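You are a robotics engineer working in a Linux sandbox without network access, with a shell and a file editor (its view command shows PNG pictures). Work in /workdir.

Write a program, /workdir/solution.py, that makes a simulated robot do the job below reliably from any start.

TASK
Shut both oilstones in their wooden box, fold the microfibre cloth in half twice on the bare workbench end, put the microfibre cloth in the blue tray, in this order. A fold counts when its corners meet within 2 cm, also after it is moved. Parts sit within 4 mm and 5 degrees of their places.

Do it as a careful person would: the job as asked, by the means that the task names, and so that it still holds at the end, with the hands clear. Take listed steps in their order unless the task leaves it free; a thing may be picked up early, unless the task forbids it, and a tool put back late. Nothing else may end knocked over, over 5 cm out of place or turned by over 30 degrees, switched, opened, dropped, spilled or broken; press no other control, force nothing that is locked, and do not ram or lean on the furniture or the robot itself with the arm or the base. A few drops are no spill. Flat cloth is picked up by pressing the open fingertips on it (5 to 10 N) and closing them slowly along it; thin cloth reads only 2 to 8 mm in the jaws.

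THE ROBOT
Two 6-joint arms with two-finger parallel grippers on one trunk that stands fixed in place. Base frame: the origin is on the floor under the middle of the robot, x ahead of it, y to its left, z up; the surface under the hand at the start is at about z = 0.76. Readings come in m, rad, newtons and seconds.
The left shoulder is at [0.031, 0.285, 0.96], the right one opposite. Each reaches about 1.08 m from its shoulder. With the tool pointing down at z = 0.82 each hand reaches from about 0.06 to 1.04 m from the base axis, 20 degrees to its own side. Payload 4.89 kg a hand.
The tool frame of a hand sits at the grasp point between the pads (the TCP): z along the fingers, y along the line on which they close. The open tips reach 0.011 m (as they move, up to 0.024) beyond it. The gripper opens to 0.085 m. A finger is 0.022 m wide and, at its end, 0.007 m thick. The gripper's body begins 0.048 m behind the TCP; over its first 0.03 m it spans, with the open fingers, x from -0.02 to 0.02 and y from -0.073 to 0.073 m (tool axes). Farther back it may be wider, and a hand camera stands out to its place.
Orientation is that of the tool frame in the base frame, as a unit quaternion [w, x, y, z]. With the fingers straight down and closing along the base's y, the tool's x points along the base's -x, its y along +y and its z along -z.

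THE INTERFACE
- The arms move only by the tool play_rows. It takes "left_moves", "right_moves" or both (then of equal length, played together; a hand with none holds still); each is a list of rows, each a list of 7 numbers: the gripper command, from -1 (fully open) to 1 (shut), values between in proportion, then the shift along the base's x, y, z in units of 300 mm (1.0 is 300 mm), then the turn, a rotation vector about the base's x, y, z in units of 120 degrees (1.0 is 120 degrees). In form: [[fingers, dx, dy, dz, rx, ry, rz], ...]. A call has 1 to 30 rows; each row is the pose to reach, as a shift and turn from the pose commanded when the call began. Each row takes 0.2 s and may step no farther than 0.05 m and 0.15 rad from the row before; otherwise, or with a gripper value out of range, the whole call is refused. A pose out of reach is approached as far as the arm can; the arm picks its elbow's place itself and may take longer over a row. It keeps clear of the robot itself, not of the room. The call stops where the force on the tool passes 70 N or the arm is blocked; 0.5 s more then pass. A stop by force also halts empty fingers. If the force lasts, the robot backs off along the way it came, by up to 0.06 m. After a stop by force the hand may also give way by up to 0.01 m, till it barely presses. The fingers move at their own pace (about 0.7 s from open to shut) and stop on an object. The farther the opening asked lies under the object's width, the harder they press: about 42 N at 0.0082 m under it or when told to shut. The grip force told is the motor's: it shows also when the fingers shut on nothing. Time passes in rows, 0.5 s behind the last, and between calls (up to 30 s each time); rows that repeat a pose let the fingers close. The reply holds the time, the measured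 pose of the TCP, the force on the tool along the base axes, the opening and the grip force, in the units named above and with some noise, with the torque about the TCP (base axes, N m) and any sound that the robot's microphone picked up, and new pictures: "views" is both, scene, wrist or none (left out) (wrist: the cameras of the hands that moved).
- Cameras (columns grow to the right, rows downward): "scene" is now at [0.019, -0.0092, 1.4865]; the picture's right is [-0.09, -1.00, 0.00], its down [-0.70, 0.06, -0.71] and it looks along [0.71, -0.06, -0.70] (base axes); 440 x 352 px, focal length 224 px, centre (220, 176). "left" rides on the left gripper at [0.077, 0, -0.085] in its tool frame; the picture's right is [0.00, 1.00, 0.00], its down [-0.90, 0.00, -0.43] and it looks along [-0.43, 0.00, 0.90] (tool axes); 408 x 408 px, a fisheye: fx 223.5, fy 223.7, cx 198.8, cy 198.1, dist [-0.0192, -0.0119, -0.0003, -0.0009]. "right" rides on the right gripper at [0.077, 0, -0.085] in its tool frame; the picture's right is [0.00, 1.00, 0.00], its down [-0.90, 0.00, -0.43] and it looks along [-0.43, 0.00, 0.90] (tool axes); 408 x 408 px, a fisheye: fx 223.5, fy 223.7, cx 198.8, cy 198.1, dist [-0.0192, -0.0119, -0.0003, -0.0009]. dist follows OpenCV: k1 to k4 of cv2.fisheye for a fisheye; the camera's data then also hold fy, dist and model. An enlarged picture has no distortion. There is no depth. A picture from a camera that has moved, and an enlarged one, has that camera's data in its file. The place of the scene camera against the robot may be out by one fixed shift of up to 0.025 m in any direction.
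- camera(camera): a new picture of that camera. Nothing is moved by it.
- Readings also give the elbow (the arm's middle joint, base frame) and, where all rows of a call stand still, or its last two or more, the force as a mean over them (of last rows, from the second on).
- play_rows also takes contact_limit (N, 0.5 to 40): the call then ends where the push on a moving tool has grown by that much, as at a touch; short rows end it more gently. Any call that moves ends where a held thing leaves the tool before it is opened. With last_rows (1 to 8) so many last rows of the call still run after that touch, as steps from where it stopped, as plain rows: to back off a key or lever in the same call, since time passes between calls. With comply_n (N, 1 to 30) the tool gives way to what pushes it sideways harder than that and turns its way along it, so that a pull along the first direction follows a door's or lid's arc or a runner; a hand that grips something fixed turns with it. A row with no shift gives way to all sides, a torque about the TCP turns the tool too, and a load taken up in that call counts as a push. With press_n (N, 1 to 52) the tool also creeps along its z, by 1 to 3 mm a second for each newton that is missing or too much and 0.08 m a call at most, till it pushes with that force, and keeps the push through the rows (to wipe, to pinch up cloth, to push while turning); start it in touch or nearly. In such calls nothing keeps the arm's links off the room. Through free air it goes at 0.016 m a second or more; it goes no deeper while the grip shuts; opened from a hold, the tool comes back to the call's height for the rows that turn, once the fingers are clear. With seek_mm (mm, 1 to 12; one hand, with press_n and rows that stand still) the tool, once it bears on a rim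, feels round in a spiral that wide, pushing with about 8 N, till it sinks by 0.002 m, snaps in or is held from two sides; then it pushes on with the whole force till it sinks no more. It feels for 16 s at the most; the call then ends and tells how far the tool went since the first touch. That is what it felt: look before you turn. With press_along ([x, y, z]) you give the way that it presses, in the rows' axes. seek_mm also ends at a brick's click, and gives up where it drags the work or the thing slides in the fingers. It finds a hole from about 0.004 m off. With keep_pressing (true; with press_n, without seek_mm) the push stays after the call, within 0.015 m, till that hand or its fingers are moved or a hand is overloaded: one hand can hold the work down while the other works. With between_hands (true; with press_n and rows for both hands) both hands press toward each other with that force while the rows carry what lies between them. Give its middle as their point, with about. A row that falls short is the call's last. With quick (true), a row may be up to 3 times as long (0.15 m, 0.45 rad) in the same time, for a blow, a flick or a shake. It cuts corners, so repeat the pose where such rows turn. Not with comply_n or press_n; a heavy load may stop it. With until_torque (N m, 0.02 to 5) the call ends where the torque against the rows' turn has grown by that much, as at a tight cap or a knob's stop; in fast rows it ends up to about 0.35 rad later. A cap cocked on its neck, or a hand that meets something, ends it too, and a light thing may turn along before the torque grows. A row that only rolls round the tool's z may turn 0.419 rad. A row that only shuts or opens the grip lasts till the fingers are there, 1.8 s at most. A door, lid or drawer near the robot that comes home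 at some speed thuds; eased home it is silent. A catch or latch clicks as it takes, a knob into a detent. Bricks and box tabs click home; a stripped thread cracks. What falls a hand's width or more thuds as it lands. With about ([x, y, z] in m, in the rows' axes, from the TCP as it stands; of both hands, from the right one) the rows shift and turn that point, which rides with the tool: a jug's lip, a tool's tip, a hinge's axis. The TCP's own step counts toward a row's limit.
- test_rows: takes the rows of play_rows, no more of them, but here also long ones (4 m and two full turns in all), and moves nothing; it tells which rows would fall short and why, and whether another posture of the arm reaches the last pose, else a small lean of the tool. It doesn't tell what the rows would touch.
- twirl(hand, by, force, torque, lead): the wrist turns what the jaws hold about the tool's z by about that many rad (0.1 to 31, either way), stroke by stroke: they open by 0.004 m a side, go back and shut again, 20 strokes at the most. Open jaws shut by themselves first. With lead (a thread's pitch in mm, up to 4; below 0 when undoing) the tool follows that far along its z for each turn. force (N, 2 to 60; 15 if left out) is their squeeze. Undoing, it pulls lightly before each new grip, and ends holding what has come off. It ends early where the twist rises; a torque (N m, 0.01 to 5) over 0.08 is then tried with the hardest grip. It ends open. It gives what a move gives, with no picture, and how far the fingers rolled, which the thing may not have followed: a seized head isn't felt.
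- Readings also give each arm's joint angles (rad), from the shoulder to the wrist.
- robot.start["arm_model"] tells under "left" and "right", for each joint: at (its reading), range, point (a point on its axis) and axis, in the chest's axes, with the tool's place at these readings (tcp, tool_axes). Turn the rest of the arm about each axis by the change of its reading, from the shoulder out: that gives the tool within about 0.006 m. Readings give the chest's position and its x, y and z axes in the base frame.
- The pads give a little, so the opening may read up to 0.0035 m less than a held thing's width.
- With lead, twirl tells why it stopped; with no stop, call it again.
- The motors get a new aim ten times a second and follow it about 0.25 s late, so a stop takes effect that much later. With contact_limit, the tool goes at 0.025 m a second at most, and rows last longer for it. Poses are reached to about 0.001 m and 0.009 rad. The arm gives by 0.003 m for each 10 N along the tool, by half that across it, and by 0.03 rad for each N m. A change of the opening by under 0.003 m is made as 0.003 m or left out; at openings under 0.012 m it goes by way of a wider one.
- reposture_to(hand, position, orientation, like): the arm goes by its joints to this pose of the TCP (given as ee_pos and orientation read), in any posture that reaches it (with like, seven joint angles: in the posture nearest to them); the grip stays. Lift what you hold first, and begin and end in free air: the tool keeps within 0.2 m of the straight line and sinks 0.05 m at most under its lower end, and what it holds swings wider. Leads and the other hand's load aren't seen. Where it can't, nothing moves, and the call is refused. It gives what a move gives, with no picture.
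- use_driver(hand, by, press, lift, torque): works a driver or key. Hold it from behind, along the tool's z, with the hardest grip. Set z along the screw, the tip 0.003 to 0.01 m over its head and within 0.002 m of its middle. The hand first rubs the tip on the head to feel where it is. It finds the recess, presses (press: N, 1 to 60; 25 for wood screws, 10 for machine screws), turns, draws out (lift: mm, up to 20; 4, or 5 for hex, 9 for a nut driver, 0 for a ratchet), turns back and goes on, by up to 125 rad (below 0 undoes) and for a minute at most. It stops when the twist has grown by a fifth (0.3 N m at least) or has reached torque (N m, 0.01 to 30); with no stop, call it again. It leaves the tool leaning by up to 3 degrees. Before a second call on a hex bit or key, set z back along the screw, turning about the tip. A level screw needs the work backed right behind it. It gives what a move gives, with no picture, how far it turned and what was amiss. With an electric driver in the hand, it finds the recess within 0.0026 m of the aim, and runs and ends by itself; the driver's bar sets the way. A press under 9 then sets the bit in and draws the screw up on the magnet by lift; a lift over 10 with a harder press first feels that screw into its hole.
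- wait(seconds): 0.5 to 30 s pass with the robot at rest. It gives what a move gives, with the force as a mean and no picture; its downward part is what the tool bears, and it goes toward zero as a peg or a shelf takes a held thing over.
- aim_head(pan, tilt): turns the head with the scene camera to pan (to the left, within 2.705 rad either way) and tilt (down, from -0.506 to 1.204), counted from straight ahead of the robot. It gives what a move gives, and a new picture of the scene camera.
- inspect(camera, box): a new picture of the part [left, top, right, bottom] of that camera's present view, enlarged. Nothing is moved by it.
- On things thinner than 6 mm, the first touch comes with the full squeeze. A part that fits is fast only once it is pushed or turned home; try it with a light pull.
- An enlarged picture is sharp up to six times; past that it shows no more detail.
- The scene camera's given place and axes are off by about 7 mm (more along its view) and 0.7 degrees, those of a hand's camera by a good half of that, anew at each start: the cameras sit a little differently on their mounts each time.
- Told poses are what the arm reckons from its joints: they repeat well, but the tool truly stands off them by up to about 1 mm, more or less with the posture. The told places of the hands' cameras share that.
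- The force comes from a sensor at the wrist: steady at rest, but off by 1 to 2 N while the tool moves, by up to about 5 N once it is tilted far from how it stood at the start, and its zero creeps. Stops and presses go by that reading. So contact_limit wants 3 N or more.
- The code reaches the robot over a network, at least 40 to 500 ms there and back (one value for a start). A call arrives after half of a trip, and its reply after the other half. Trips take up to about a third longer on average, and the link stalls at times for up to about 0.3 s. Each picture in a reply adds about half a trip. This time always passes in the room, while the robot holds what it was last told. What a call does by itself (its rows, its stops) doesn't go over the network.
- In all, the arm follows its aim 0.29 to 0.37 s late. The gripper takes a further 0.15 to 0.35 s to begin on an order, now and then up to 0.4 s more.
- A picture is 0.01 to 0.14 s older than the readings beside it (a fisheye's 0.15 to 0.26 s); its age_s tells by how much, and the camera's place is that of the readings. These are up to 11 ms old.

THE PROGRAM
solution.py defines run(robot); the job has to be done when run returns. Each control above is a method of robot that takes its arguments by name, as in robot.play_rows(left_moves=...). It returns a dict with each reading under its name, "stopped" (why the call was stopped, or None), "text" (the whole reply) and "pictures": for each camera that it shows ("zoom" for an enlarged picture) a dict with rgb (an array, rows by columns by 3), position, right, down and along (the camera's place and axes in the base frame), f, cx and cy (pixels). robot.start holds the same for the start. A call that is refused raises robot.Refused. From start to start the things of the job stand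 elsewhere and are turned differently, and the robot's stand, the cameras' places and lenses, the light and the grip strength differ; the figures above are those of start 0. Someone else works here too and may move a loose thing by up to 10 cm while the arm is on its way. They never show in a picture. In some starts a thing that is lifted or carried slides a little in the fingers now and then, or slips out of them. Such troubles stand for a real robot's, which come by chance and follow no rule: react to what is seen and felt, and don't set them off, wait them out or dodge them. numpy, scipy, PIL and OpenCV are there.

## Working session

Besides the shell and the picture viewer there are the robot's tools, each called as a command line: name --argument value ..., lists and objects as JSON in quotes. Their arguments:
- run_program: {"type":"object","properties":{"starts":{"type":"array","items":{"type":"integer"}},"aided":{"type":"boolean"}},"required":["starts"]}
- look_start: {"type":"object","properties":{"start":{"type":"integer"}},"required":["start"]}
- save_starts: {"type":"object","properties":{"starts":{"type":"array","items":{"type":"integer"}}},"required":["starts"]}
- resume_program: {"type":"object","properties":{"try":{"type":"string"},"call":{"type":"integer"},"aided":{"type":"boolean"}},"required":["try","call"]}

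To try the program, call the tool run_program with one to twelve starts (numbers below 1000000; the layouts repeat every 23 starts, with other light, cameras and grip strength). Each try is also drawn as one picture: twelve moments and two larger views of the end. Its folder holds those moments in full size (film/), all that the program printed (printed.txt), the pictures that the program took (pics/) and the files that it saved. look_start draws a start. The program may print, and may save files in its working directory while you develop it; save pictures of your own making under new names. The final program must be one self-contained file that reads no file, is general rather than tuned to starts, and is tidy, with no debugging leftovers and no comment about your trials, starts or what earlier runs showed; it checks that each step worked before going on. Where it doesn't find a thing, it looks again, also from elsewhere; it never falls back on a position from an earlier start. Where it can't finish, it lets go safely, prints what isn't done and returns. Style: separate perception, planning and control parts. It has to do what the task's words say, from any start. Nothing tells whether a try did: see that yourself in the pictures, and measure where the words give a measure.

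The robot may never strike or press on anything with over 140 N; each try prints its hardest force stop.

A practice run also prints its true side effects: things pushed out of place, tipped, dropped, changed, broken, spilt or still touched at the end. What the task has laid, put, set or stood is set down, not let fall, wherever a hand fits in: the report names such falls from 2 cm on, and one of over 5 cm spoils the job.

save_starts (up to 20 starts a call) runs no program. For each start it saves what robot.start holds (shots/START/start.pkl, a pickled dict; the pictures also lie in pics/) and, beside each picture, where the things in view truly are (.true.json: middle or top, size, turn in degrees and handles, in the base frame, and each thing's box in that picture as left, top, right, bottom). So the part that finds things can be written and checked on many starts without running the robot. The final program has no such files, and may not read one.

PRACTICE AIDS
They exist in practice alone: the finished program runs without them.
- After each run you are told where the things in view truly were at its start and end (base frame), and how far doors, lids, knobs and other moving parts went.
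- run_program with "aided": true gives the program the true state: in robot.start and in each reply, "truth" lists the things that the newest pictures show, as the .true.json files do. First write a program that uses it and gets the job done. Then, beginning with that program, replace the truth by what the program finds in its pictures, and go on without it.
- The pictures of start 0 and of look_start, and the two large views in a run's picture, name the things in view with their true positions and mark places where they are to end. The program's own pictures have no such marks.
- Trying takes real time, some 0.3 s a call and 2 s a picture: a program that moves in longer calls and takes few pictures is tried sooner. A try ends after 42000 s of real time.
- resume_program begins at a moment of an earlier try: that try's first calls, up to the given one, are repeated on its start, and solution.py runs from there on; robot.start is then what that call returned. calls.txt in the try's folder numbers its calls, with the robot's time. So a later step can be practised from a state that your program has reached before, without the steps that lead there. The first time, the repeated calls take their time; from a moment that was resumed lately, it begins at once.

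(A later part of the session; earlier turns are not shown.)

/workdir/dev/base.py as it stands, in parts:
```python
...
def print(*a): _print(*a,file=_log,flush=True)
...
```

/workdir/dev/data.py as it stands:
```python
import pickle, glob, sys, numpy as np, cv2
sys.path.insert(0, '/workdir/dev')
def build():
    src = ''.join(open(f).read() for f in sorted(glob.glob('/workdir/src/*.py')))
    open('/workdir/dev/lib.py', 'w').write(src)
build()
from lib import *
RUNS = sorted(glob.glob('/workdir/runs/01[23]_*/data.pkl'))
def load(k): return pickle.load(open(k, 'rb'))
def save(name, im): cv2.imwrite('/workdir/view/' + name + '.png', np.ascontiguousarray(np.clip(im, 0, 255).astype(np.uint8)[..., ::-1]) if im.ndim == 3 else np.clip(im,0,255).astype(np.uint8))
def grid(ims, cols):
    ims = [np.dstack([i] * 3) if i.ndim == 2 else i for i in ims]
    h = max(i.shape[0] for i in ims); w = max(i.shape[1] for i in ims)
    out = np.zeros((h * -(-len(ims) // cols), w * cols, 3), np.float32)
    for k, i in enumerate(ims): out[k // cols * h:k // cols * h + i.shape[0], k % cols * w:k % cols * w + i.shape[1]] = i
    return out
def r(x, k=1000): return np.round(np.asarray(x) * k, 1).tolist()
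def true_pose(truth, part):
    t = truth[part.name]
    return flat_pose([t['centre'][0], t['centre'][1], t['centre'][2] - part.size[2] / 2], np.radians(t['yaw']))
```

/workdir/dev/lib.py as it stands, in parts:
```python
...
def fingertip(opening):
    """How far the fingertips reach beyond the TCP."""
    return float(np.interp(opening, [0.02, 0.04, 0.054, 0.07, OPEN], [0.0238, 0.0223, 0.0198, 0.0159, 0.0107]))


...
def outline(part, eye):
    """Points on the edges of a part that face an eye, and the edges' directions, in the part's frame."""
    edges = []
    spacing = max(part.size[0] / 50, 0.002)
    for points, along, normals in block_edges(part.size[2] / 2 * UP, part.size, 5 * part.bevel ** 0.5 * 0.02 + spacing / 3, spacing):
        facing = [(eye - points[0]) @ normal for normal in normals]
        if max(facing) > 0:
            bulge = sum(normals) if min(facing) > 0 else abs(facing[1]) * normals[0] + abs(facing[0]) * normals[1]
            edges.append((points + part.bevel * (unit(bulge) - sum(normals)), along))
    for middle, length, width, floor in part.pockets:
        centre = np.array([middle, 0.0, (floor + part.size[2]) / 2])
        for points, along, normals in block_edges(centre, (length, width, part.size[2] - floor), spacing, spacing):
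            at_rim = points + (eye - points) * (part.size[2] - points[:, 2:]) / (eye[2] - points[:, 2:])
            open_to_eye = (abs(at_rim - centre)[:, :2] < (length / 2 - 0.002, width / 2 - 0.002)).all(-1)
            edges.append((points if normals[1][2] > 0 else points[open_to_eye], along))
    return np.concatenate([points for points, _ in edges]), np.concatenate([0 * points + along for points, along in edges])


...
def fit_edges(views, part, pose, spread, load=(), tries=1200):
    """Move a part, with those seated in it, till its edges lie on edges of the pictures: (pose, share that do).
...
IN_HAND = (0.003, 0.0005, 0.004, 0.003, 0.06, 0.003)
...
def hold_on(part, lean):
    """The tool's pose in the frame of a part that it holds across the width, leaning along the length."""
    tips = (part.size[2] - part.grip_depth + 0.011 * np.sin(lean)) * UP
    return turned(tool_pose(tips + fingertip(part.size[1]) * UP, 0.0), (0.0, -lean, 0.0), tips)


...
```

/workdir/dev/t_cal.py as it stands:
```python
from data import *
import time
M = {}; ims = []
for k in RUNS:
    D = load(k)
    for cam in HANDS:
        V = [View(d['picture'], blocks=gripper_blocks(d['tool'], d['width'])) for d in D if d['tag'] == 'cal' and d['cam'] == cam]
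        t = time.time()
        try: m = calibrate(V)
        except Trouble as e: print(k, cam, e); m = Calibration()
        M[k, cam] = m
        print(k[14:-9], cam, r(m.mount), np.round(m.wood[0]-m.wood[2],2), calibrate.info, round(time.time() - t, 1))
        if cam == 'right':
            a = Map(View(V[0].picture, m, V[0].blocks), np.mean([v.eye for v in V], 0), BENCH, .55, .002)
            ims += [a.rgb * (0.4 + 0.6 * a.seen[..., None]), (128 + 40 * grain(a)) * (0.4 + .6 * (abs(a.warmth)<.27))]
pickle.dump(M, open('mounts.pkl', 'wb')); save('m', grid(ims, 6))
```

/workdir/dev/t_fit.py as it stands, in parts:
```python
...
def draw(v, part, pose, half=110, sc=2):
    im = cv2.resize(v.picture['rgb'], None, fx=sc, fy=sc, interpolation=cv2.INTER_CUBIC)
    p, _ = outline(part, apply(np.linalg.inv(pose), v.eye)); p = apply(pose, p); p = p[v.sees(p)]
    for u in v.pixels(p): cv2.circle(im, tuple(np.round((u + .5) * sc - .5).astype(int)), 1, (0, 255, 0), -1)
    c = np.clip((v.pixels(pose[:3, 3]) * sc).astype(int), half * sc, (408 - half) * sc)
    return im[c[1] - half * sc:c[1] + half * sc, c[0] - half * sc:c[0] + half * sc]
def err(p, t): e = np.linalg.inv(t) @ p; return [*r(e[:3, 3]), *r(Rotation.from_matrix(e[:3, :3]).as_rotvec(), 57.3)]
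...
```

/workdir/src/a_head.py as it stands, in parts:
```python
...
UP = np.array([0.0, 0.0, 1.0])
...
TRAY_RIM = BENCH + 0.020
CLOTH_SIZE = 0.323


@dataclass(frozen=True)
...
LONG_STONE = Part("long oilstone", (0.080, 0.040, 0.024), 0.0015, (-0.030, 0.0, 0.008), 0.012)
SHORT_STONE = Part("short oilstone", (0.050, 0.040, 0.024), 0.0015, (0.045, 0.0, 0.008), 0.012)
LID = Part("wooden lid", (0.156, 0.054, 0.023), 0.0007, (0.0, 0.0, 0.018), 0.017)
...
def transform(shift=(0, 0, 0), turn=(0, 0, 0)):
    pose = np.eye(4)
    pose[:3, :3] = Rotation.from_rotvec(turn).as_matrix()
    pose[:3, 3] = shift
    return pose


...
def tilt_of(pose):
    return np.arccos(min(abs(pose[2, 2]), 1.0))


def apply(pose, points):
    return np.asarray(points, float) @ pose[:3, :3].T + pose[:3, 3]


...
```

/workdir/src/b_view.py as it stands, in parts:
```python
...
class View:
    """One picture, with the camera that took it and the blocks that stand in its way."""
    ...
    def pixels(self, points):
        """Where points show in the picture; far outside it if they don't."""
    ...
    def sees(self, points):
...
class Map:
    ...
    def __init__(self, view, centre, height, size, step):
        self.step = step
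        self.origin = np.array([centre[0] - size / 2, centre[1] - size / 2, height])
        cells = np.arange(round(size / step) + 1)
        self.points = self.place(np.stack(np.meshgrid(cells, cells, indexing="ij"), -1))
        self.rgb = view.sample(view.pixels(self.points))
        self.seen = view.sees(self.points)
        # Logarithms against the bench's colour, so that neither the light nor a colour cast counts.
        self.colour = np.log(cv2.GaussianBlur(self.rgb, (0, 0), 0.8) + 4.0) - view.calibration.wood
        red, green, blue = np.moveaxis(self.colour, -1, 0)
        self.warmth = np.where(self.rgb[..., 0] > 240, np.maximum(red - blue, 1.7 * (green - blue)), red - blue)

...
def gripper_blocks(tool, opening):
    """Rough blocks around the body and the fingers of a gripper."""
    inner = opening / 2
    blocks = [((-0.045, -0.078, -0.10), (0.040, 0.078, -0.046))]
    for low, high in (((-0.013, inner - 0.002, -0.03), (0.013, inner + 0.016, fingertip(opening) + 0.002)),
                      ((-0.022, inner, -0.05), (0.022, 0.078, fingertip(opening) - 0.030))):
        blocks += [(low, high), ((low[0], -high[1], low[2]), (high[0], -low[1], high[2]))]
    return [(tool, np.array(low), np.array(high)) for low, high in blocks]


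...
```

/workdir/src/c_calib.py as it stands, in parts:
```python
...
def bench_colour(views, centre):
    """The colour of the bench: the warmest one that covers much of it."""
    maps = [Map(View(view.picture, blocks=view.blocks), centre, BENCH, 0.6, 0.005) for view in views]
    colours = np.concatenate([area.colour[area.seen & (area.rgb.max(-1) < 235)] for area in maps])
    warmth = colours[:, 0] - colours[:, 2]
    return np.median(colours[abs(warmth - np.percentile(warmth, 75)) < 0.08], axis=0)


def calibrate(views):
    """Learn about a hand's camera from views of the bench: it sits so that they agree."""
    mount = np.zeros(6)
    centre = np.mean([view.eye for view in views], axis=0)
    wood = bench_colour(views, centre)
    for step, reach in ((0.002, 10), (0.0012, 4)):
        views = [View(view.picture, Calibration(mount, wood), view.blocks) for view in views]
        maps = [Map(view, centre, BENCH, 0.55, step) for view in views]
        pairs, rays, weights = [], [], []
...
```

View /workdir/view/m.png

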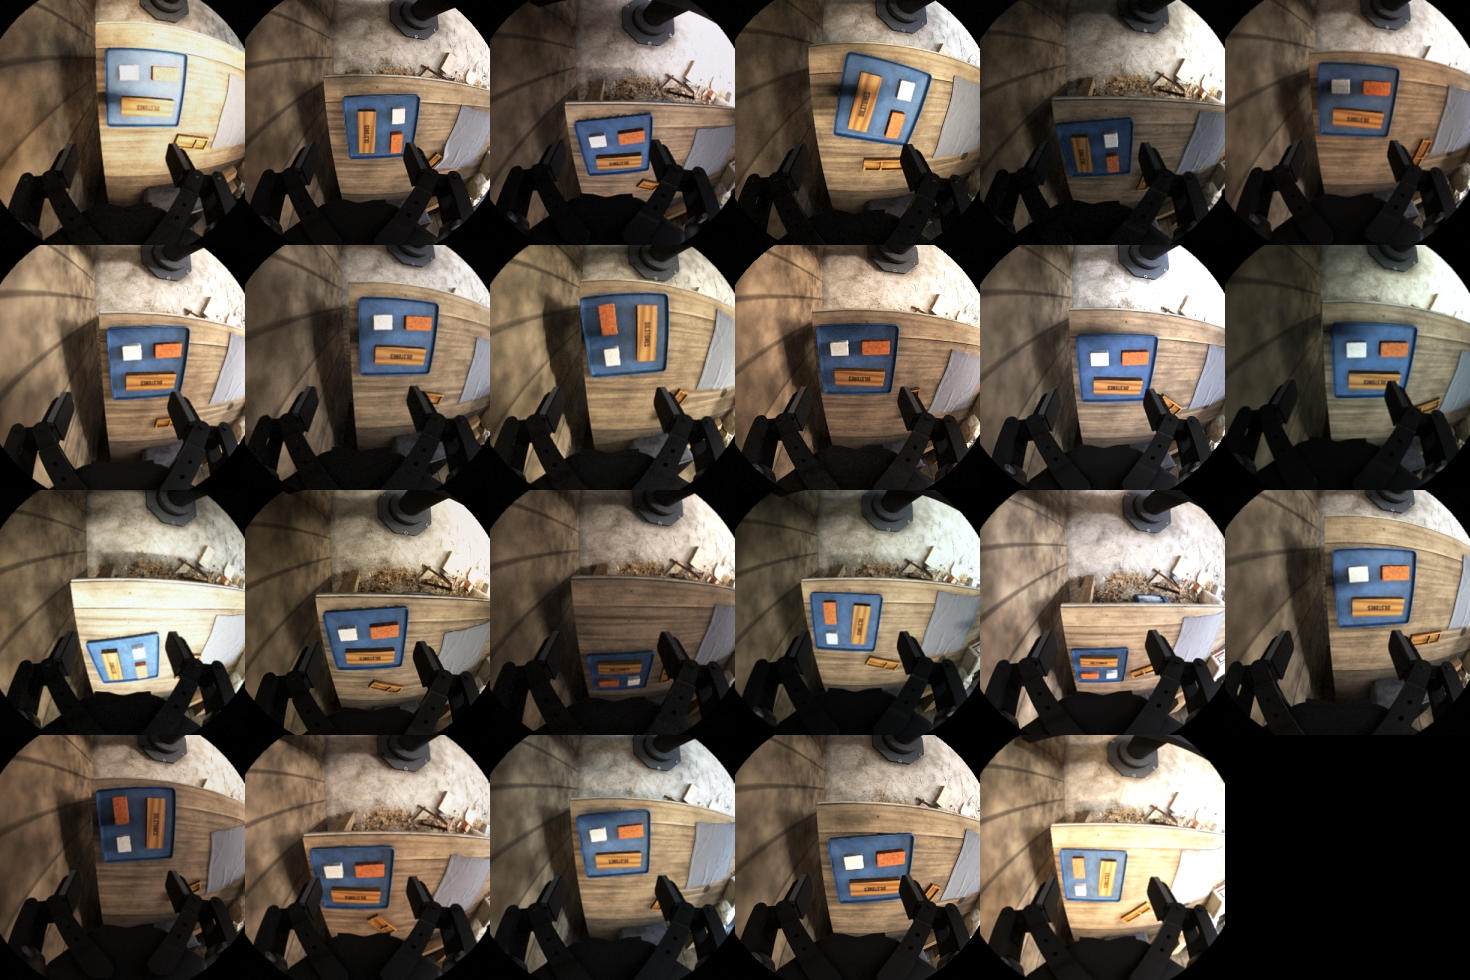

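```bash
cd /workdir; python3 - <<'EOF'
s=open('src/b_view.py').read()
s=s.replace("self.rgb[..., 0] > 240","self.rgb[..., 0] > GLARE")
open('src/b_view.py','w').write(s)
s=open('src/a_head.py').read()
s=s.replace("CLOTH_SIZE = 0.323\n","CLOTH_SIZE = 0.323\nGLARE = 220\n")
open('src/a_head.py','w').write(s)
s=open('src/c_calib.py').read()
a=s.index('    colours = np.concatenate'); b=s.index('def calibrate')
s=s[:a]+'''    warmth, colours, reds = (np.concatenate(values) for values in zip(
        *((area.warmth[area.seen], area.colour[area.seen], area.rgb[area.seen, 0]) for area in maps)))
    wood = abs(warmth - np.percentile(warmth, 75)) < 0.08
    return np.median(colours[wood & (reds <= max(GLARE, np.percentile(reds[wood], 10)))], axis=0)


'''+s[b:]
open('src/c_calib.py','w').write(s)
EOF
cd dev; python3 t_cal.py
cat > t_hand.py <<'EOF'
from t_fit import *
for k in RUNS:
    D = {d['tag']: d for d in load(k)}; print(k[14:-9])
    def view(tag): d = D[tag]; return View(d['picture'], M[k, 'right'], gripper_blocks(d['tool'], d['width']))
    for part in (LONG_STONE, SHORT_STONE, LID):
      for ph in ('held', 'side', 'hover'):
        tag = ph + ' ' + part.name
        if tag not in D or D[tag]['width'] < .02: continue
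        v = view(tag); tool = D[tag]['tool']; tr = D[tag]['truth'][part.name]
        lean = tilt_of(D['held ' + part.name]['tool']) if 'held ' + part.name in D else 0
        g = tool @ np.linalg.inv(hold_on(part, 0))
        p, q = fit_edges([v], part, g, IN_HAND)
        c = apply(p, part.size[2] / 2 * UP); cg = apply(g, part.size[2] / 2 * UP)
        e = err(p @ transform(part.size[2] / 2 * UP), g @ transform(part.size[2] / 2 * UP))
        print('  ', tag[:12].ljust(12), e[:3], e[4], 'q', round(q, 2), 'vs truth', r((c - tr['centre']) @ g[:3, :3]), 'tilt', r(tilt_of(p), 57.3), tr['tilt'])
        if k in RUNS[2:4] and ph != 'held': ims.append(draw(v, part, p, sc=2, half=100))
save('m', grid(ims, 4))
EOF
python3 t_hand.py
```

```text
012_start11 left [0.4, 5.8, -1.6, 8.5, 1.8, -1.4] 0.38 (539, np.float64(0.3194150274229925)) 1.3
012_start11 right [3.7, 4.1, -3.4, -11.5, -5.2, -9.4] 0.23 (530, np.float64(0.33653769509515175)) 1.2
012_start4 left [-0.5, -3.6, -2.2, -8.5, -4.6, 0.1] 0.32 (532, np.float64(0.29241425743317523)) 1.2
012_start4 right [4.8, -1.8, -3.0, -0.5, -5.7, -0.9] 0.31 (603, np.float64(0.2954971310772756)) 1.2
013_start0 left [-1.4, 2.7, 4.0, -0.6, 3.4, -0.9] 0.37 (685, np.float64(0.30515762035378147)) 1.3
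013_start0 right [-1.2, -0.6, -1.5, 10.3, -11.5, 2.9] 0.5 (230, np.float64(0.2829813662399453)) 1.1
013_start14 left [-2.0, 1.5, 4.8, -2.8, -10.9, 7.8] 0.44 (469, np.float64(0.23356028029859482)) 1.2
013_start14 right [-2.8, 0.7, 6.2, 1.7, 5.0, -1.8] 0.41 (948, np.float64(0.3764775649293307)) 1.3
013_start16 left [-3.7, -0.8, 1.9, -2.6, 3.5, 2.1] 0.13 (940, np.float64(0.4887029333177232)) 1.4
013_start16 right [-1.6, 2.5, 0.9, 6.1, 2.0, 1.0] 0.32 (824, np.float64(0.26297126294354634)) 1.3
013_start18 left [-4.0, 2.6, 2.2, -5.3, 6.1, -1.5] 0.48 (496, np.float64(0.3464028960135743)) 1.1
013_start18 right [-4.2, 4.0, -7.1, -4.3, -3.2, -0.9] 0.46 (502, np.float64(0.22185801250466736)) 1.2
013_start28 left [-3.8, 4.8, 4.6, 6.1, -1.4, 6.0] 0.23 (558, np.float64(0.3219487094586361)) 1.2
013_start28 right [-1.3, 0.5, -1.5, 4.8, -5.1, 0.3] 0.25 (638, np.float64(0.27390818590639365)) 1.2
013_start36 left [-8.1, -1.3, 1.4, -10.2, -1.5, -5.7] 0.14 (680, np.float64(0.41561908653251434)) 1.2
013_start36 right [1.7, -0.2, 2.4, 8.2, 1.2, -1.1] 0.18 (611, np.float64(0.24544463576518372)) 1.2
013_start44 left [5.4, -1.9, -10.1, 0.6, 2.3, 1.5] 0.19 (564, np.float64(0.30698315230232986)) 1.2
013_start44 right [1.1, -0.2, -2.0, 4.3, 0.9, 0.2] 0.37 (621, np.float64(0.2309436378791866)) 1.2
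013_start49 left [2.4, 0.9, 2.1, -0.9, 8.1, -5.7] 0.3 (699, np.float64(0.25299314762651504)) 1.2
013_start49 right [1.1, 2.1, -3.5, 1.5, -3.4, 6.3] 0.33 (366, np.float64(0.25718686714589667)) 1.0
012_start11
   held long oi [0.7, -0.3, -0.6] 3.5 q 0.66 vs truth [1.6, 0.0, 2.8] tilt 12.7 0
   side long oi [0.8, -0.3, 1.6] 3.0 q 0.64 vs truth [1.0, -0.5, 4.0] tilt 13.0 0
   hover long o [-0.3, -0.4, 2.5] 1.8 q 0.52 vs truth [-0.3, -0.3, 5.1] tilt 14.1 0
   held wooden  [-1.2, 0.2, 0.1] 11.8 q 0.33 vs truth [-1.9, 0.2, 3.1] tilt 4.0 0
   side wooden  [0.1, -0.2, 7.6] 1.9 q 0.49 vs truth [-0.5, -0.2, 9.5] tilt 14.4 1
   hover wooden [-0.5, 0.2, 8.0] 6.4 q 0.23 vs truth [-0.3, 0.5, 10.8] tilt 9.6 1
012_start4
   held long oi [-1.1, 0.3, 0.5] -2.0 q 0.8 vs truth [-0.9, 0.1, 1.7] tilt 2.0 0
   side long oi [-0.7, 0.0, -1.8] 3.7 q 0.82 vs truth [-0.2, 0.3, -1.4] tilt 3.7 0
   hover long o [-0.5, 0.2, -2.1] 3.5 q 0.82 vs truth [0.3, 0.1, -1.5] tilt 3.5 0
   held short o [0.0, 0.5, -2.1] 8.2 q 0.81 vs truth [0.6, 0.6, 0.4] tilt 3.7 0
   side short o [0.3, 0.7, -1.2] 0.9 q 0.55 vs truth [0.8, 1.0, 0.6] tilt 11.1 0
   hover short  [-0.1, 0.6, -1.8] 7.9 q 0.71 vs truth [0.4, 1.0, 0.1] tilt 4.0 0
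   held wooden  [-0.1, 0.6, -0.7] 3.7 q 0.81 vs truth [0.9, 1.1, -0.1] tilt 0.3 1
   side wooden  [-0.1, 0.4, 0.6] 3.4 q 0.79 vs truth [-0.1, 0.6, 1.1] tilt 0.6 0
   hover wooden [-0.0, 0.1, 0.3] 1.5 q 0.66 vs truth [0.8, 0.2, 0.5] tilt 2.5 0
013_start0
   held long oi [1.4, 0.4, -0.9] -2.1 q 0.79 vs truth [1.1, 0.2, -0.8] tilt 2.2 0
   side long oi [1.9, 0.5, -5.6] 2.1 q 0.85 vs truth [2.3, 0.4, -2.3] tilt 2.1 0
   hover long o [1.6, 0.2, -3.9] 1.1 q 0.74 vs truth [2.3, 0.5, -1.1] tilt 1.1 0
   held short o [-0.4, -0.2, -1.0] 0.8 q 0.26 vs truth [-6.1, -2.8, 41.7] tilt 0.7 0
   held wooden  [1.3, 0.5, 0.9] -0.8 q 0.84 vs truth [1.4, 0.4, 0.7] tilt 1.0 0
   side wooden  [1.1, 0.4, -0.6] 0.0 q 0.89 vs truth [0.6, 0.4, -1.5] tilt 0.2 0
   hover wooden [1.4, 0.3, -0.8] -0.1 q 0.72 vs truth [1.5, 0.7, -0.9] tilt 0.1 0
013_start14
   held long oi [-1.0, -0.0, -1.0] 3.8 q 0.89 vs truth [-0.7, -0.5, -1.1] tilt 4.0 0
   side long oi [0.1, 0.1, -6.2] 0.4 q 0.82 vs truth [-0.4, 0.1, -0.1] tilt 0.2 3
   hover long o [0.9, 0.1, -9.8] -4.2 q 0.75 vs truth [0.7, 0.7, -4.2] tilt 4.4 3
   held short o [0.5, -0.0, -3.5] 12.6 q 0.82 vs truth [1.4, -0.2, -0.9] tilt 4.5 3
   side short o [-1.3, 0.4, -1.7] 9.0 q 0.78 vs truth [-0.1, 0.9, 2.6] tilt 1.3 6
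   hover short  [-1.2, 0.4, -2.8] 9.4 q 0.74 vs truth [-0.3, 0.4, 1.5] tilt 1.4 5
   held wooden  [-0.3, 0.3, -0.6] 0.8 q 0.91 vs truth [0.6, 0.3, -0.9] tilt 0.8 0
   side wooden  [-0.5, 0.4, 1.0] -0.2 q 0.87 vs truth [-0.2, 0.4, 0.9] tilt 0.4 1
   hover wooden [-0.7, 0.1, -0.6] -0.5 q 0.85 vs truth [-0.2, 0.6, -0.7] tilt 0.4 0
013_start16
   held long oi [2.3, 0.4, -1.6] 4.5 q 0.89 vs truth [2.0, 0.3, -1.1] tilt 4.4 0
   side long oi [2.4, 0.4, -1.1] 3.8 q 0.81 vs truth [2.1, 0.2, -0.9] tilt 4.1 0
   hover long o [1.0, 0.3, 2.3] 3.6 q 0.72 vs truth [1.6, 0.6, 2.3] tilt 3.8 0
   held short o [0.3, 0.3, -1.5] 2.6 q 0.87 vs truth [0.6, -0.5, -1.6] tilt 2.7 0
   side short o [-0.5, 0.4, -0.0] 1.1 q 0.58 vs truth [2.9, 0.3, 0.2] tilt 0.9 0
   hover short  [-1.1, 0.4, -0.2] 1.3 q 0.66 vs truth [2.0, 0.0, -0.2] tilt 1.1 0
   held wooden  [-1.1, -0.3, -1.2] 0.9 q 0.94 vs truth [-0.6, -0.1, -1.2] tilt 0.5 1
   side wooden  [0.5, 0.3, -0.7] 1.2 q 0.79 vs truth [3.8, 0.1, -0.7] tilt 1.4 0
   hover wooden [0.5, 0.1, -0.4] 0.0 q 0.85 vs truth [4.0, -0.0, 0.3] tilt 0.3 0
013_start18
   held long oi [0.0, -0.0, -2.6] -2.5 q 0.85 vs truth [0.7, -1.0, -2.2] tilt 2.4 0
   side long oi [-1.3, 0.3, -3.1] 3.1 q 0.85 vs truth [0.5, -0.3, 0.1] tilt 3.2 0
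   hover long o [-1.5, 0.4, -2.3] 2.8 q 0.79 vs truth [0.0, 0.2, 1.2] tilt 2.7 0
   held short o [0.7, 0.3, -1.6] -1.0 q 0.74 vs truth [0.4, -0.2, -1.8] tilt 0.7 0
   side short o [0.7, 0.1, -0.4] 4.0 q 0.79 vs truth [1.0, -0.3, -0.5] tilt 4.1 0
   hover short  [0.1, -0.1, -0.4] 4.8 q 0.83 vs truth [1.5, -0.1, -0.4] tilt 4.8 1
   held wooden  [-0.4, 0.2, 0.9] -0.4 q 0.96 vs truth [0.3, -0.7, 1.3] tilt 0.4 1
   side wooden  [1.2, 0.1, -4.9] -0.6 q 0.89 vs truth [2.1, 0.2, -0.1] tilt 0.5 0
   hover wooden [1.3, -0.1, -4.5] -0.3 q 0.89 vs truth [2.0, 0.3, 0.7] tilt 0.6 0
013_start28
   held long oi [-0.7, -0.4, -1.1] -1.9 q 0.7 vs truth [-0.7, -0.2, -1.2] tilt 1.8 0
   side long oi [-0.9, 0.1, -0.4] 3.5 q 0.78 vs truth [-0.1, -0.2, -0.6] tilt 3.5 0
   hover long o [-1.0, 0.1, 0.9] 2.7 q 0.75 vs truth [-0.3, 0.0, 0.6] tilt 2.7 0
   held short o [-0.0, -0.2, -2.0] 9.9 q 0.87 vs truth [0.3, 0.2, -1.0] tilt 3.8 0
   side short o [0.5, 0.3, -1.2] 9.4 q 0.83 vs truth [-0.2, 0.1, 0.2] tilt 3.3 0
   hover short  [-0.1, 0.3, -1.5] 9.8 q 0.83 vs truth [-0.2, -0.2, -0.5] tilt 4.1 0
   held wooden  [-0.6, -0.1, -0.9] 0.6 q 0.92 vs truth [-0.5, 0.2, -0.8] tilt 0.6 0
   side wooden  [-0.5, 0.3, -0.7] 0.3 q 0.74 vs truth [0.6, -0.3, -1.2] tilt 0.2 0
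   hover wooden [-0.8, 0.2, -0.1] -0.6 q 0.8 vs truth [0.4, -0.7, -0.6] tilt 0.6 0
013_start36
   held long oi [0.8, -0.0, -2.5] 2.4 q 0.89 vs truth [0.4, 0.0, -3.1] tilt 2.5 0
   side long oi [0.5, 0.1, -1.8] 2.3 q 0.78 vs truth [0.2, 0.4, -2.0] tilt 2.5 0
   hover long o [0.3, -0.1, -1.2] 2.6 q 0.7 vs truth [0.8, -0.1, -1.3] tilt 2.7 0
   held short o [0.3, 0.1, -1.2] 4.5 q 0.76 vs truth [0.1, -0.3, -1.3] tilt 4.8 1
   side short o [1.0, 0.0, -2.0] -2.0 q 0.49 vs truth [0.2, 0.3, -1.3] tilt 2.0 0
   hover short  [0.3, -0.1, -0.9] -2.0 q 0.7 vs truth [-0.1, 0.5, -1.0] tilt 2.0 0
   held wooden  [-0.8, 0.1, -1.1] 0.0 q 0.94 vs truth [0.3, 0.6, -1.6] tilt 0.2 0
   side wooden  [-0.9, -0.4, -2.0] 1.3 q 0.8 vs truth [-0.1, 0.3, -2.5] tilt 1.2 0
   hover wooden [-0.9, -0.1, -0.7] 0.3 q 0.81 vs truth [-0.7, -0.2, -1.5] tilt 0.3 0
013_start44
   held long oi [0.8, 0.1, -2.2] 1.8 q 0.85 vs truth [1.0, 0.5, -1.8] tilt 1.9 0
   side long oi [-0.1, 0.3, -4.4] 0.9 q 0.83 vs truth [-0.2, 0.0, -0.9] tilt 0.8 3
   hover long o [-0.6, -0.2, -1.8] -0.1 q 0.74 vs truth [-0.5, -0.5, 2.1] tilt 0.3 3
   held short o [0.7, 0.3, -0.8] 5.1 q 0.8 vs truth [-0.4, 0.4, 0.0] tilt 3.4 0
   side short o [1.5, 0.8, -1.8] 4.7 q 0.71 vs truth [0.4, 0.0, -0.4] tilt 2.6 1
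   hover short  [0.7, 0.6, -1.0] 5.2 q 0.75 vs truth [-0.1, 0.4, -0.6] tilt 3.1 0
   held wooden  [0.0, 0.2, 0.1] 0.0 q 0.93 vs truth [0.0, 0.3, -0.8] tilt 0.1 0
   side wooden  [-0.5, 0.3, -1.9] -0.6 q 0.9 vs truth [-0.3, -0.2, 0.8] tilt 0.7 0
   hover wooden [-0.7, 0.3, -1.6] -0.3 q 0.85 vs truth [-0.2, 0.6, 1.1] tilt 0.1 0
013_start49
   held long oi [-0.0, 0.5, 1.3] -2.2 q 0.72 vs truth [-0.2, 0.3, 1.2] tilt 2.3 1
   side long oi [1.6, 0.3, -1.5] -2.7 q 0.89 vs truth [1.0, 0.4, -2.0] tilt 2.7 0
   hover long o [1.1, 0.3, -2.0] -1.5 q 0.82 vs truth [1.0, 0.8, -2.0] tilt 1.5 0
   held short o [0.5, 0.6, -2.4] -1.6 q 0.77 vs truth [1.3, 1.0, -2.4] tilt 1.4 0
   side short o [0.5, 0.1, -2.2] 2.7 q 0.71 vs truth [0.5, -0.4, -2.3] tilt 2.9 0
   hover short  [0.1, 0.1, -1.6] 2.9 q 0.77 vs truth [0.8, -0.1, -1.6] tilt 3.1 0
   held wooden  [0.9, 0.6, -0.8] -0.6 q 0.96 vs truth [0.7, 0.3, -0.6] tilt 0.7 0
   side wooden  [0.6, -0.3, -0.2] 0.4 q 0.87 vs truth [0.1, -0.2, -0.0] tilt 0.4 0
   hover wooden [0.9, -0.1, -1.1] 0.3 q 0.85 vs truth [-0.3, -0.5, -1.8] tilt 0.3 0
```

View /workdir/view/m.png

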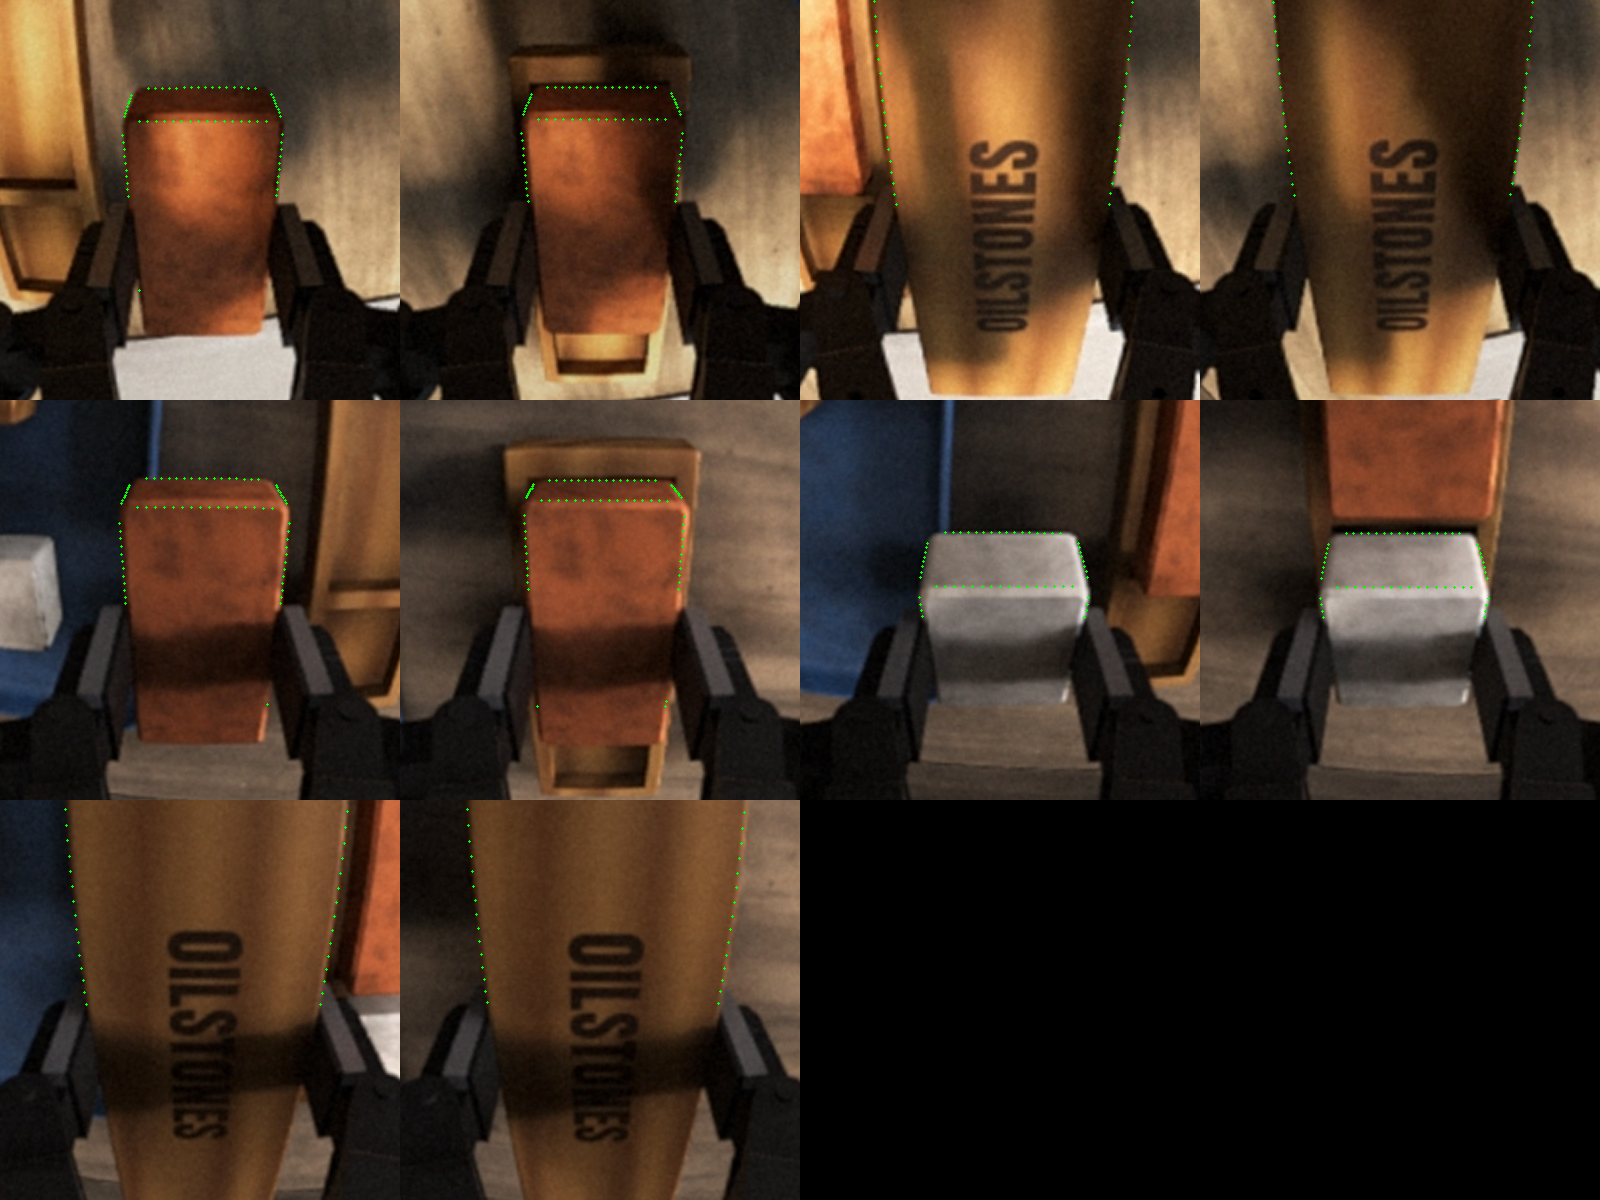

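```bash
cd /workdir; python3 - <<'EOF'
s=open('src/b_view.py').read()
a=s.index('    inner = opening / 2'); b=s.index('    return [(tool, np.array(low)')
s=s[:a]+'''    inner, tip = opening / 2, fingertip(opening)
    blocks = [((-0.040, -0.066, -0.10), (0.038, 0.066, -0.064))]
    for low, high in (((-0.012, inner - 0.001, tip - 0.040), (0.012, inner + 0.010, tip + 0.001)),
                      ((-0.015, inner + 0.004, tip - 0.055), (0.015, inner + 0.022, tip - 0.018)),
                      ((-0.021, inner + 0.001, -0.07), (0.021, inner + 0.034, tip - 0.036)),
                      ((-0.021, inner / 2 + 0.002, -0.07), (0.021, 0.075, -0.038)),
                      ((-0.021, 0.0, -0.07), (0.021, 0.075, -0.052))):
        blocks += [(low, high), ((low[0], -high[1], low[2]), (high[0], -low[1], high[2]))]
'''+s[b:]
open('src/b_view.py','w').write(s)
EOF
cd dev; cat > v5.py <<'EOF'
from data import *
M = pickle.load(open('mounts.pkl','rb')); ims = []
for k,tags in ((RUNS[2],['box','side long oilstone','side short oilstone','side wooden lid']),(RUNS[4],['box','pre long oilstone','side short oilstone','side wooden lid'])):
  D = {d['tag']: d for d in load(k)}
  for tag in tags:
    d = D[tag]; v = View(d['picture'], M[k,'right'], gripper_blocks(d['tool'], d['width']))
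    a,b = np.meshgrid(np.linspace(-1.2,1.2,500), np.linspace(-1.2,1.2,500)); t=np.hypot(a,b)+1e-9
    P = v.eye + .4*np.stack([np.sin(t)*a/t, np.sin(t)*b/t, np.cos(t)],-1) @ v.pose[:3,:3].T
    s = v.sees(P); u = v.pixels(P)[s].round().astype(int); m = np.zeros((408,408),np.uint8); m[u[:,1],u[:,0]] = 1
    m = cv2.morphologyEx(m, cv2.MORPH_CLOSE, np.ones((3,3)))
    im = (255*(v.rgb/255)**.6).astype(np.uint8); cv2.drawContours(im, cv2.findContours(m,cv2.RETR_LIST,cv2.CHAIN_APPROX_NONE)[0], -1, (0,255,0), 1); ims.append(im)
save('m',grid(ims,4))
EOF
python3 v5.py
```

```text
(no output)
```

View /workdir/view/m.png

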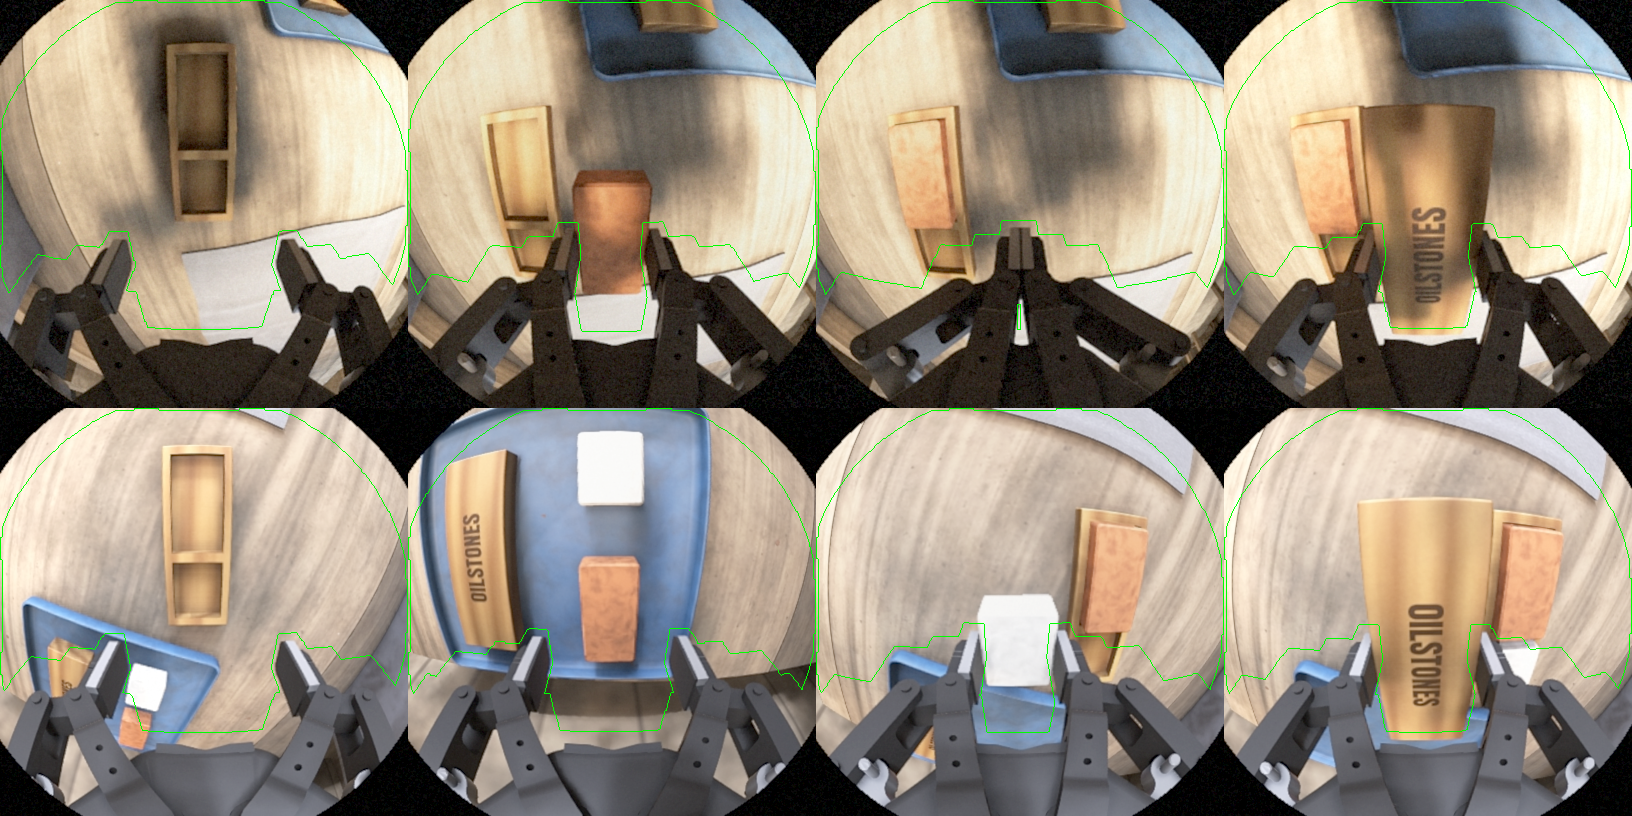

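```bash
cd /workdir; python3 - <<'EOF'
s=open('src/b_view.py').read()
s=s.replace("(0.038, 0.066, -0.064)","(0.038, 0.066, -0.067)").replace("(0.021, 0.075, -0.038)","(0.021, 0.075, -0.044)").replace("(0.021, 0.075, -0.052)","(0.021, 0.075, -0.055)").replace("inner + 0.034, tip - 0.036","inner + 0.034, tip - 0.040")
open('src/b_view.py','w').write(s)
s=open('src/d1_parts.py').read()
s=s.replace("part.size, 5 * part.bevel ** 0.5 * 0.02 + spacing / 3, spacing)","part.size, 2 * spacing, spacing)")
s=s.replace('''        if max(facing) > 0:
''','''        if max(facing) > 0 and (min(facing) < 0 or part.bevel < 0.001):
''')
open('src/d1_parts.py','w').write(s)
EOF
cd dev; cat > t_hand.py <<'EOF'
from t_fit import *
import lib, dataclasses
def trial(bevel, verbose=False):
  rows = {}
  for k in RUNS[2:]:
    D = {d['tag']: d for d in load(k)}
    def view(tag): d = D[tag]; return View(d['picture'], M[k, 'right'], gripper_blocks(d['tool'], d['width']))
    for part in (LONG_STONE, SHORT_STONE, LID):
      part = dataclasses.replace(part, bevel=bevel if part is not LID else bevel/2.6)
      for ph in ('held', 'side', 'hover'):
        tag = ph + ' ' + part.name
        if tag not in D or D[tag]['width'] < .02: continue
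        v = view(tag); tool = D[tag]['tool']; tr = D[tag]['truth'][part.name]
        lean = np.radians(2*round(np.degrees(tilt_of(D['held ' + part.name]['tool']))/2))
        g = tool @ np.linalg.inv(hold_on(part, lean))
        p, q = fit_edges([v], part, g, IN_HAND)
        c = apply(p, part.size[2] / 2 * UP)
        e = err(p @ transform(part.size[2] / 2 * UP), g @ transform(part.size[2] / 2 * UP))
        dv = r((c - tr['centre']) @ g[:3, :3])
        if abs(dv[2])>20: continue
        rows.setdefault(part.name, []).append([*dv, e[4] if tr['tilt']<2 else np.nan, q])
        if verbose and part.name!=LID.name: print(k[18:-9], tag[:12].ljust(12), e[:3], e[4], 'q', round(q, 2), 'vs truth', dv, 'tilt', r(tilt_of(p), 57.3), tr['tilt'])
  for n, a in rows.items(): print(bevel, n, np.nanmean(a, 0).round(2), np.nanstd(a, 0).round(2))
for b in (0.00101, 0.0015, 0.002, .0025): trial(b)
trial(.0015, True)
EOF
python3 t_hand.py
```

```text
0.00101 long oilstone [ 0.92  0.16 -0.33  0.56  0.81] [0.94 0.38 2.14 1.08 0.07]
0.00101 wooden lid [ 0.64  0.15 -0.83 -0.1   0.82] [1.21 0.43 0.69 0.43 0.06]
0.00101 short oilstone [ 0.97  0.14 -0.99 -0.02  0.8 ] [0.83 0.4  0.75 0.71 0.1 ]
0.0015 long oilstone [0.66 0.14 0.15 0.47 0.82] [0.95 0.38 2.19 1.21 0.07]
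0.0015 wooden lid [ 0.63  0.14 -0.69 -0.08  0.82] [1.21 0.43 0.68 0.4  0.06]
0.0015 short oilstone [ 0.53  0.13 -0.42 -0.29  0.8 ] [0.84 0.4  0.73 0.67 0.1 ]
0.002 long oilstone [0.29 0.16 0.1  0.36 0.82] [0.87 0.39 1.33 1.33 0.07]
0.002 wooden lid [ 0.62  0.14 -0.54 -0.06  0.82] [1.2  0.43 0.67 0.39 0.06]
0.002 short oilstone [ 0.09  0.14  0.18 -0.52  0.8 ] [0.85 0.4  0.71 0.65 0.1 ]
0.0025 long oilstone [0.   0.17 0.71 0.24 0.83] [0.9  0.42 1.32 1.39 0.08]
0.0025 wooden lid [ 0.64  0.14 -0.41 -0.02  0.82] [1.21 0.43 0.68 0.39 0.06]
0.0025 short oilstone [-0.33  0.13  0.77 -0.78  0.8 ] [0.87 0.4  0.71 0.63 0.1 ]
start0 held long oi [1.7, 0.6, -1.6] -0.2 q 0.88 vs truth [1.4, 0.4, -1.5] tilt 0.3 0
start0 side long oi [1.8, 0.6, -5.0] 0.4 q 0.86 vs truth [2.2, 0.5, -1.7] tilt 0.5 0
start0 hover long o [1.6, 0.2, -3.8] 1.1 q 0.79 vs truth [2.3, 0.5, -1.0] tilt 1.2 0
start14 held long oi [-1.2, -0.1, 0.6] -0.1 q 0.84 vs truth [-0.9, -0.6, 0.5] tilt 0.2 0
start14 side long oi [-0.1, 0.1, -5.6] -1.1 q 0.87 vs truth [-0.6, 0.1, 0.5] tilt 1.4 3
start14 hover long o [2.8, -0.7, 3.3] -1.7 q 0.66 vs truth [2.5, -0.1, 8.9] tilt 1.9 3
start14 held short o [1.6, -0.0, -2.6] -0.5 q 0.85 vs truth [2.2, -0.2, -1.4] tilt 0.6 3
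start14 side short o [-0.6, 0.5, -2.0] 5.4 q 0.82 vs truth [-0.0, 1.0, 0.9] tilt 5.7 6
start14 hover short  [-0.3, 0.4, -2.9] 4.2 q 0.79 vs truth [0.0, 0.5, -0.1] tilt 4.2 5
start16 held long oi [1.9, 0.4, 0.4] -0.1 q 0.83 vs truth [1.7, 0.4, 0.9] tilt 0.2 0
start16 side long oi [2.1, 0.5, 0.4] 0.4 q 0.82 vs truth [1.8, 0.3, 0.6] tilt 0.6 0
start16 hover long o [0.9, 0.4, 2.5] 2.8 q 0.72 vs truth [1.6, 0.7, 2.5] tilt 3.0 0
start16 held short o [-0.0, 0.4, -0.5] -1.0 q 0.82 vs truth [0.2, -0.4, -0.6] tilt 1.0 0
start16 side short o [-0.6, 0.4, 0.5] 0.2 q 0.8 vs truth [2.8, 0.3, 0.7] tilt 0.0 0
start16 hover short  [-1.3, 0.4, 0.6] -0.4 q 0.86 vs truth [1.7, 0.0, 0.5] tilt 0.5 0
start18 held long oi [-0.5, 0.5, -0.4] 1.9 q 0.92 vs truth [0.2, -0.5, 0.0] tilt 2.0 0
start18 side long oi [-1.4, 0.3, -2.5] 1.3 q 0.87 vs truth [0.3, -0.3, 0.7] tilt 1.5 0
start18 hover long o [-1.5, 0.4, -2.3] 2.1 q 0.78 vs truth [0.0, 0.1, 1.2] tilt 2.0 0
start18 held short o [0.4, 0.3, -0.6] 0.1 q 0.81 vs truth [0.1, -0.2, -0.8] tilt 0.5 0
start18 side short o [0.6, 0.1, -0.2] 0.3 q 0.85 vs truth [1.0, -0.4, -0.3] tilt 0.5 0
start18 hover short  [-0.1, -0.1, 0.4] -0.1 q 0.88 vs truth [1.2, -0.1, 0.4] tilt 1.1 1
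start28 held long oi [0.2, -0.5, -2.0] -0.2 q 0.81 vs truth [0.2, -0.3, -2.1] tilt 0.2 0
start28 side long oi [-1.0, 0.1, 0.5] 1.3 q 0.78 vs truth [-0.2, -0.3, 0.3] tilt 1.3 0
start28 hover long o [-1.0, 0.2, 1.1] 1.5 q 0.71 vs truth [-0.3, 0.1, 0.8] tilt 1.5 0
start28 held short o [0.3, -0.2, -0.6] -0.6 q 0.78 vs truth [0.5, 0.1, -0.8] tilt 0.7 0
start28 side short o [0.7, 0.3, -0.2] 1.1 q 0.82 vs truth [-0.1, 0.2, -0.1] tilt 1.0 0
start28 hover short  [0.1, 0.4, -0.3] 0.6 q 0.84 vs truth [-0.2, -0.1, -0.4] tilt 0.9 0
start36 held long oi [0.5, 0.1, -1.2] -0.4 q 0.88 vs truth [0.2, 0.2, -1.8] tilt 0.3 0
start36 side long oi [0.2, 0.2, -0.6] 0.3 q 0.85 vs truth [-0.1, 0.6, -0.8] tilt 0.4 0
start36 hover long o [0.4, -0.0, -1.4] -2.2 q 0.71 vs truth [0.9, -0.0, -1.5] tilt 2.1 0
start36 held short o [0.1, 0.1, -0.3] 0.1 q 0.87 vs truth [-0.2, -0.3, -0.3] tilt 0.3 1
start36 side short o [0.8, -0.1, -1.0] -0.2 q 0.43 vs truth [0.0, 0.2, -0.3] tilt 0.2 0
start36 hover short  [0.3, -0.1, -0.7] -0.9 q 0.73 vs truth [-0.1, 0.5, -0.8] tilt 0.9 0
start44 held long oi [0.6, 0.1, -1.2] 0.1 q 0.89 vs truth [0.8, 0.5, -0.8] tilt 0.2 0
start44 side long oi [-0.3, 0.3, -3.4] -1.4 q 0.86 vs truth [-0.3, 0.0, 0.1] tilt 1.5 3
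start44 hover long o [-0.5, -0.1, -2.2] 0.5 q 0.68 vs truth [-0.3, -0.4, 1.7] tilt 0.4 3
start44 held short o [0.7, 0.3, 0.0] -0.1 q 0.87 vs truth [-0.5, 0.4, 0.4] tilt 0.1 0
start44 side short o [1.6, 0.9, -1.5] -0.8 q 0.86 vs truth [0.5, 0.1, -0.5] tilt 1.0 1
start44 hover short  [0.8, 0.7, -0.5] -0.7 q 0.83 vs truth [-0.0, 0.5, -0.6] tilt 0.8 0
start49 held long oi [0.7, 0.5, -0.6] 1.5 q 0.86 vs truth [0.5, 0.3, -0.7] tilt 1.5 1
start49 side long oi [1.5, 0.2, -1.1] -0.4 q 0.89 vs truth [0.9, 0.4, -1.6] tilt 0.6 0
start49 hover long o [1.1, 0.3, -1.6] -1.7 q 0.84 vs truth [1.0, 0.8, -1.6] tilt 1.7 0
start49 held short o [0.4, 0.6, -1.9] -0.1 q 0.9 vs truth [1.2, 1.0, -1.9] tilt 0.2 0
start49 side short o [0.2, 0.1, -1.6] -0.8 q 0.66 vs truth [0.2, -0.3, -1.7] tilt 0.5 0
start49 hover short  [-0.1, 0.2, -1.2] -1.9 q 0.79 vs truth [0.7, 0.0, -1.2] tilt 1.7 0
0.0015 long oilstone [0.66 0.14 0.15 0.47 0.82] [0.95 0.38 2.19 1.21 0.07]
0.0015 wooden lid [ 0.63  0.14 -0.69 -0.08  0.82] [1.21 0.43 0.68 0.4  0.06]
0.0015 short oilstone [ 0.53  0.13 -0.42 -0.29  0.8 ] [0.84 0.4  0.73 0.67 0.1 ]
```

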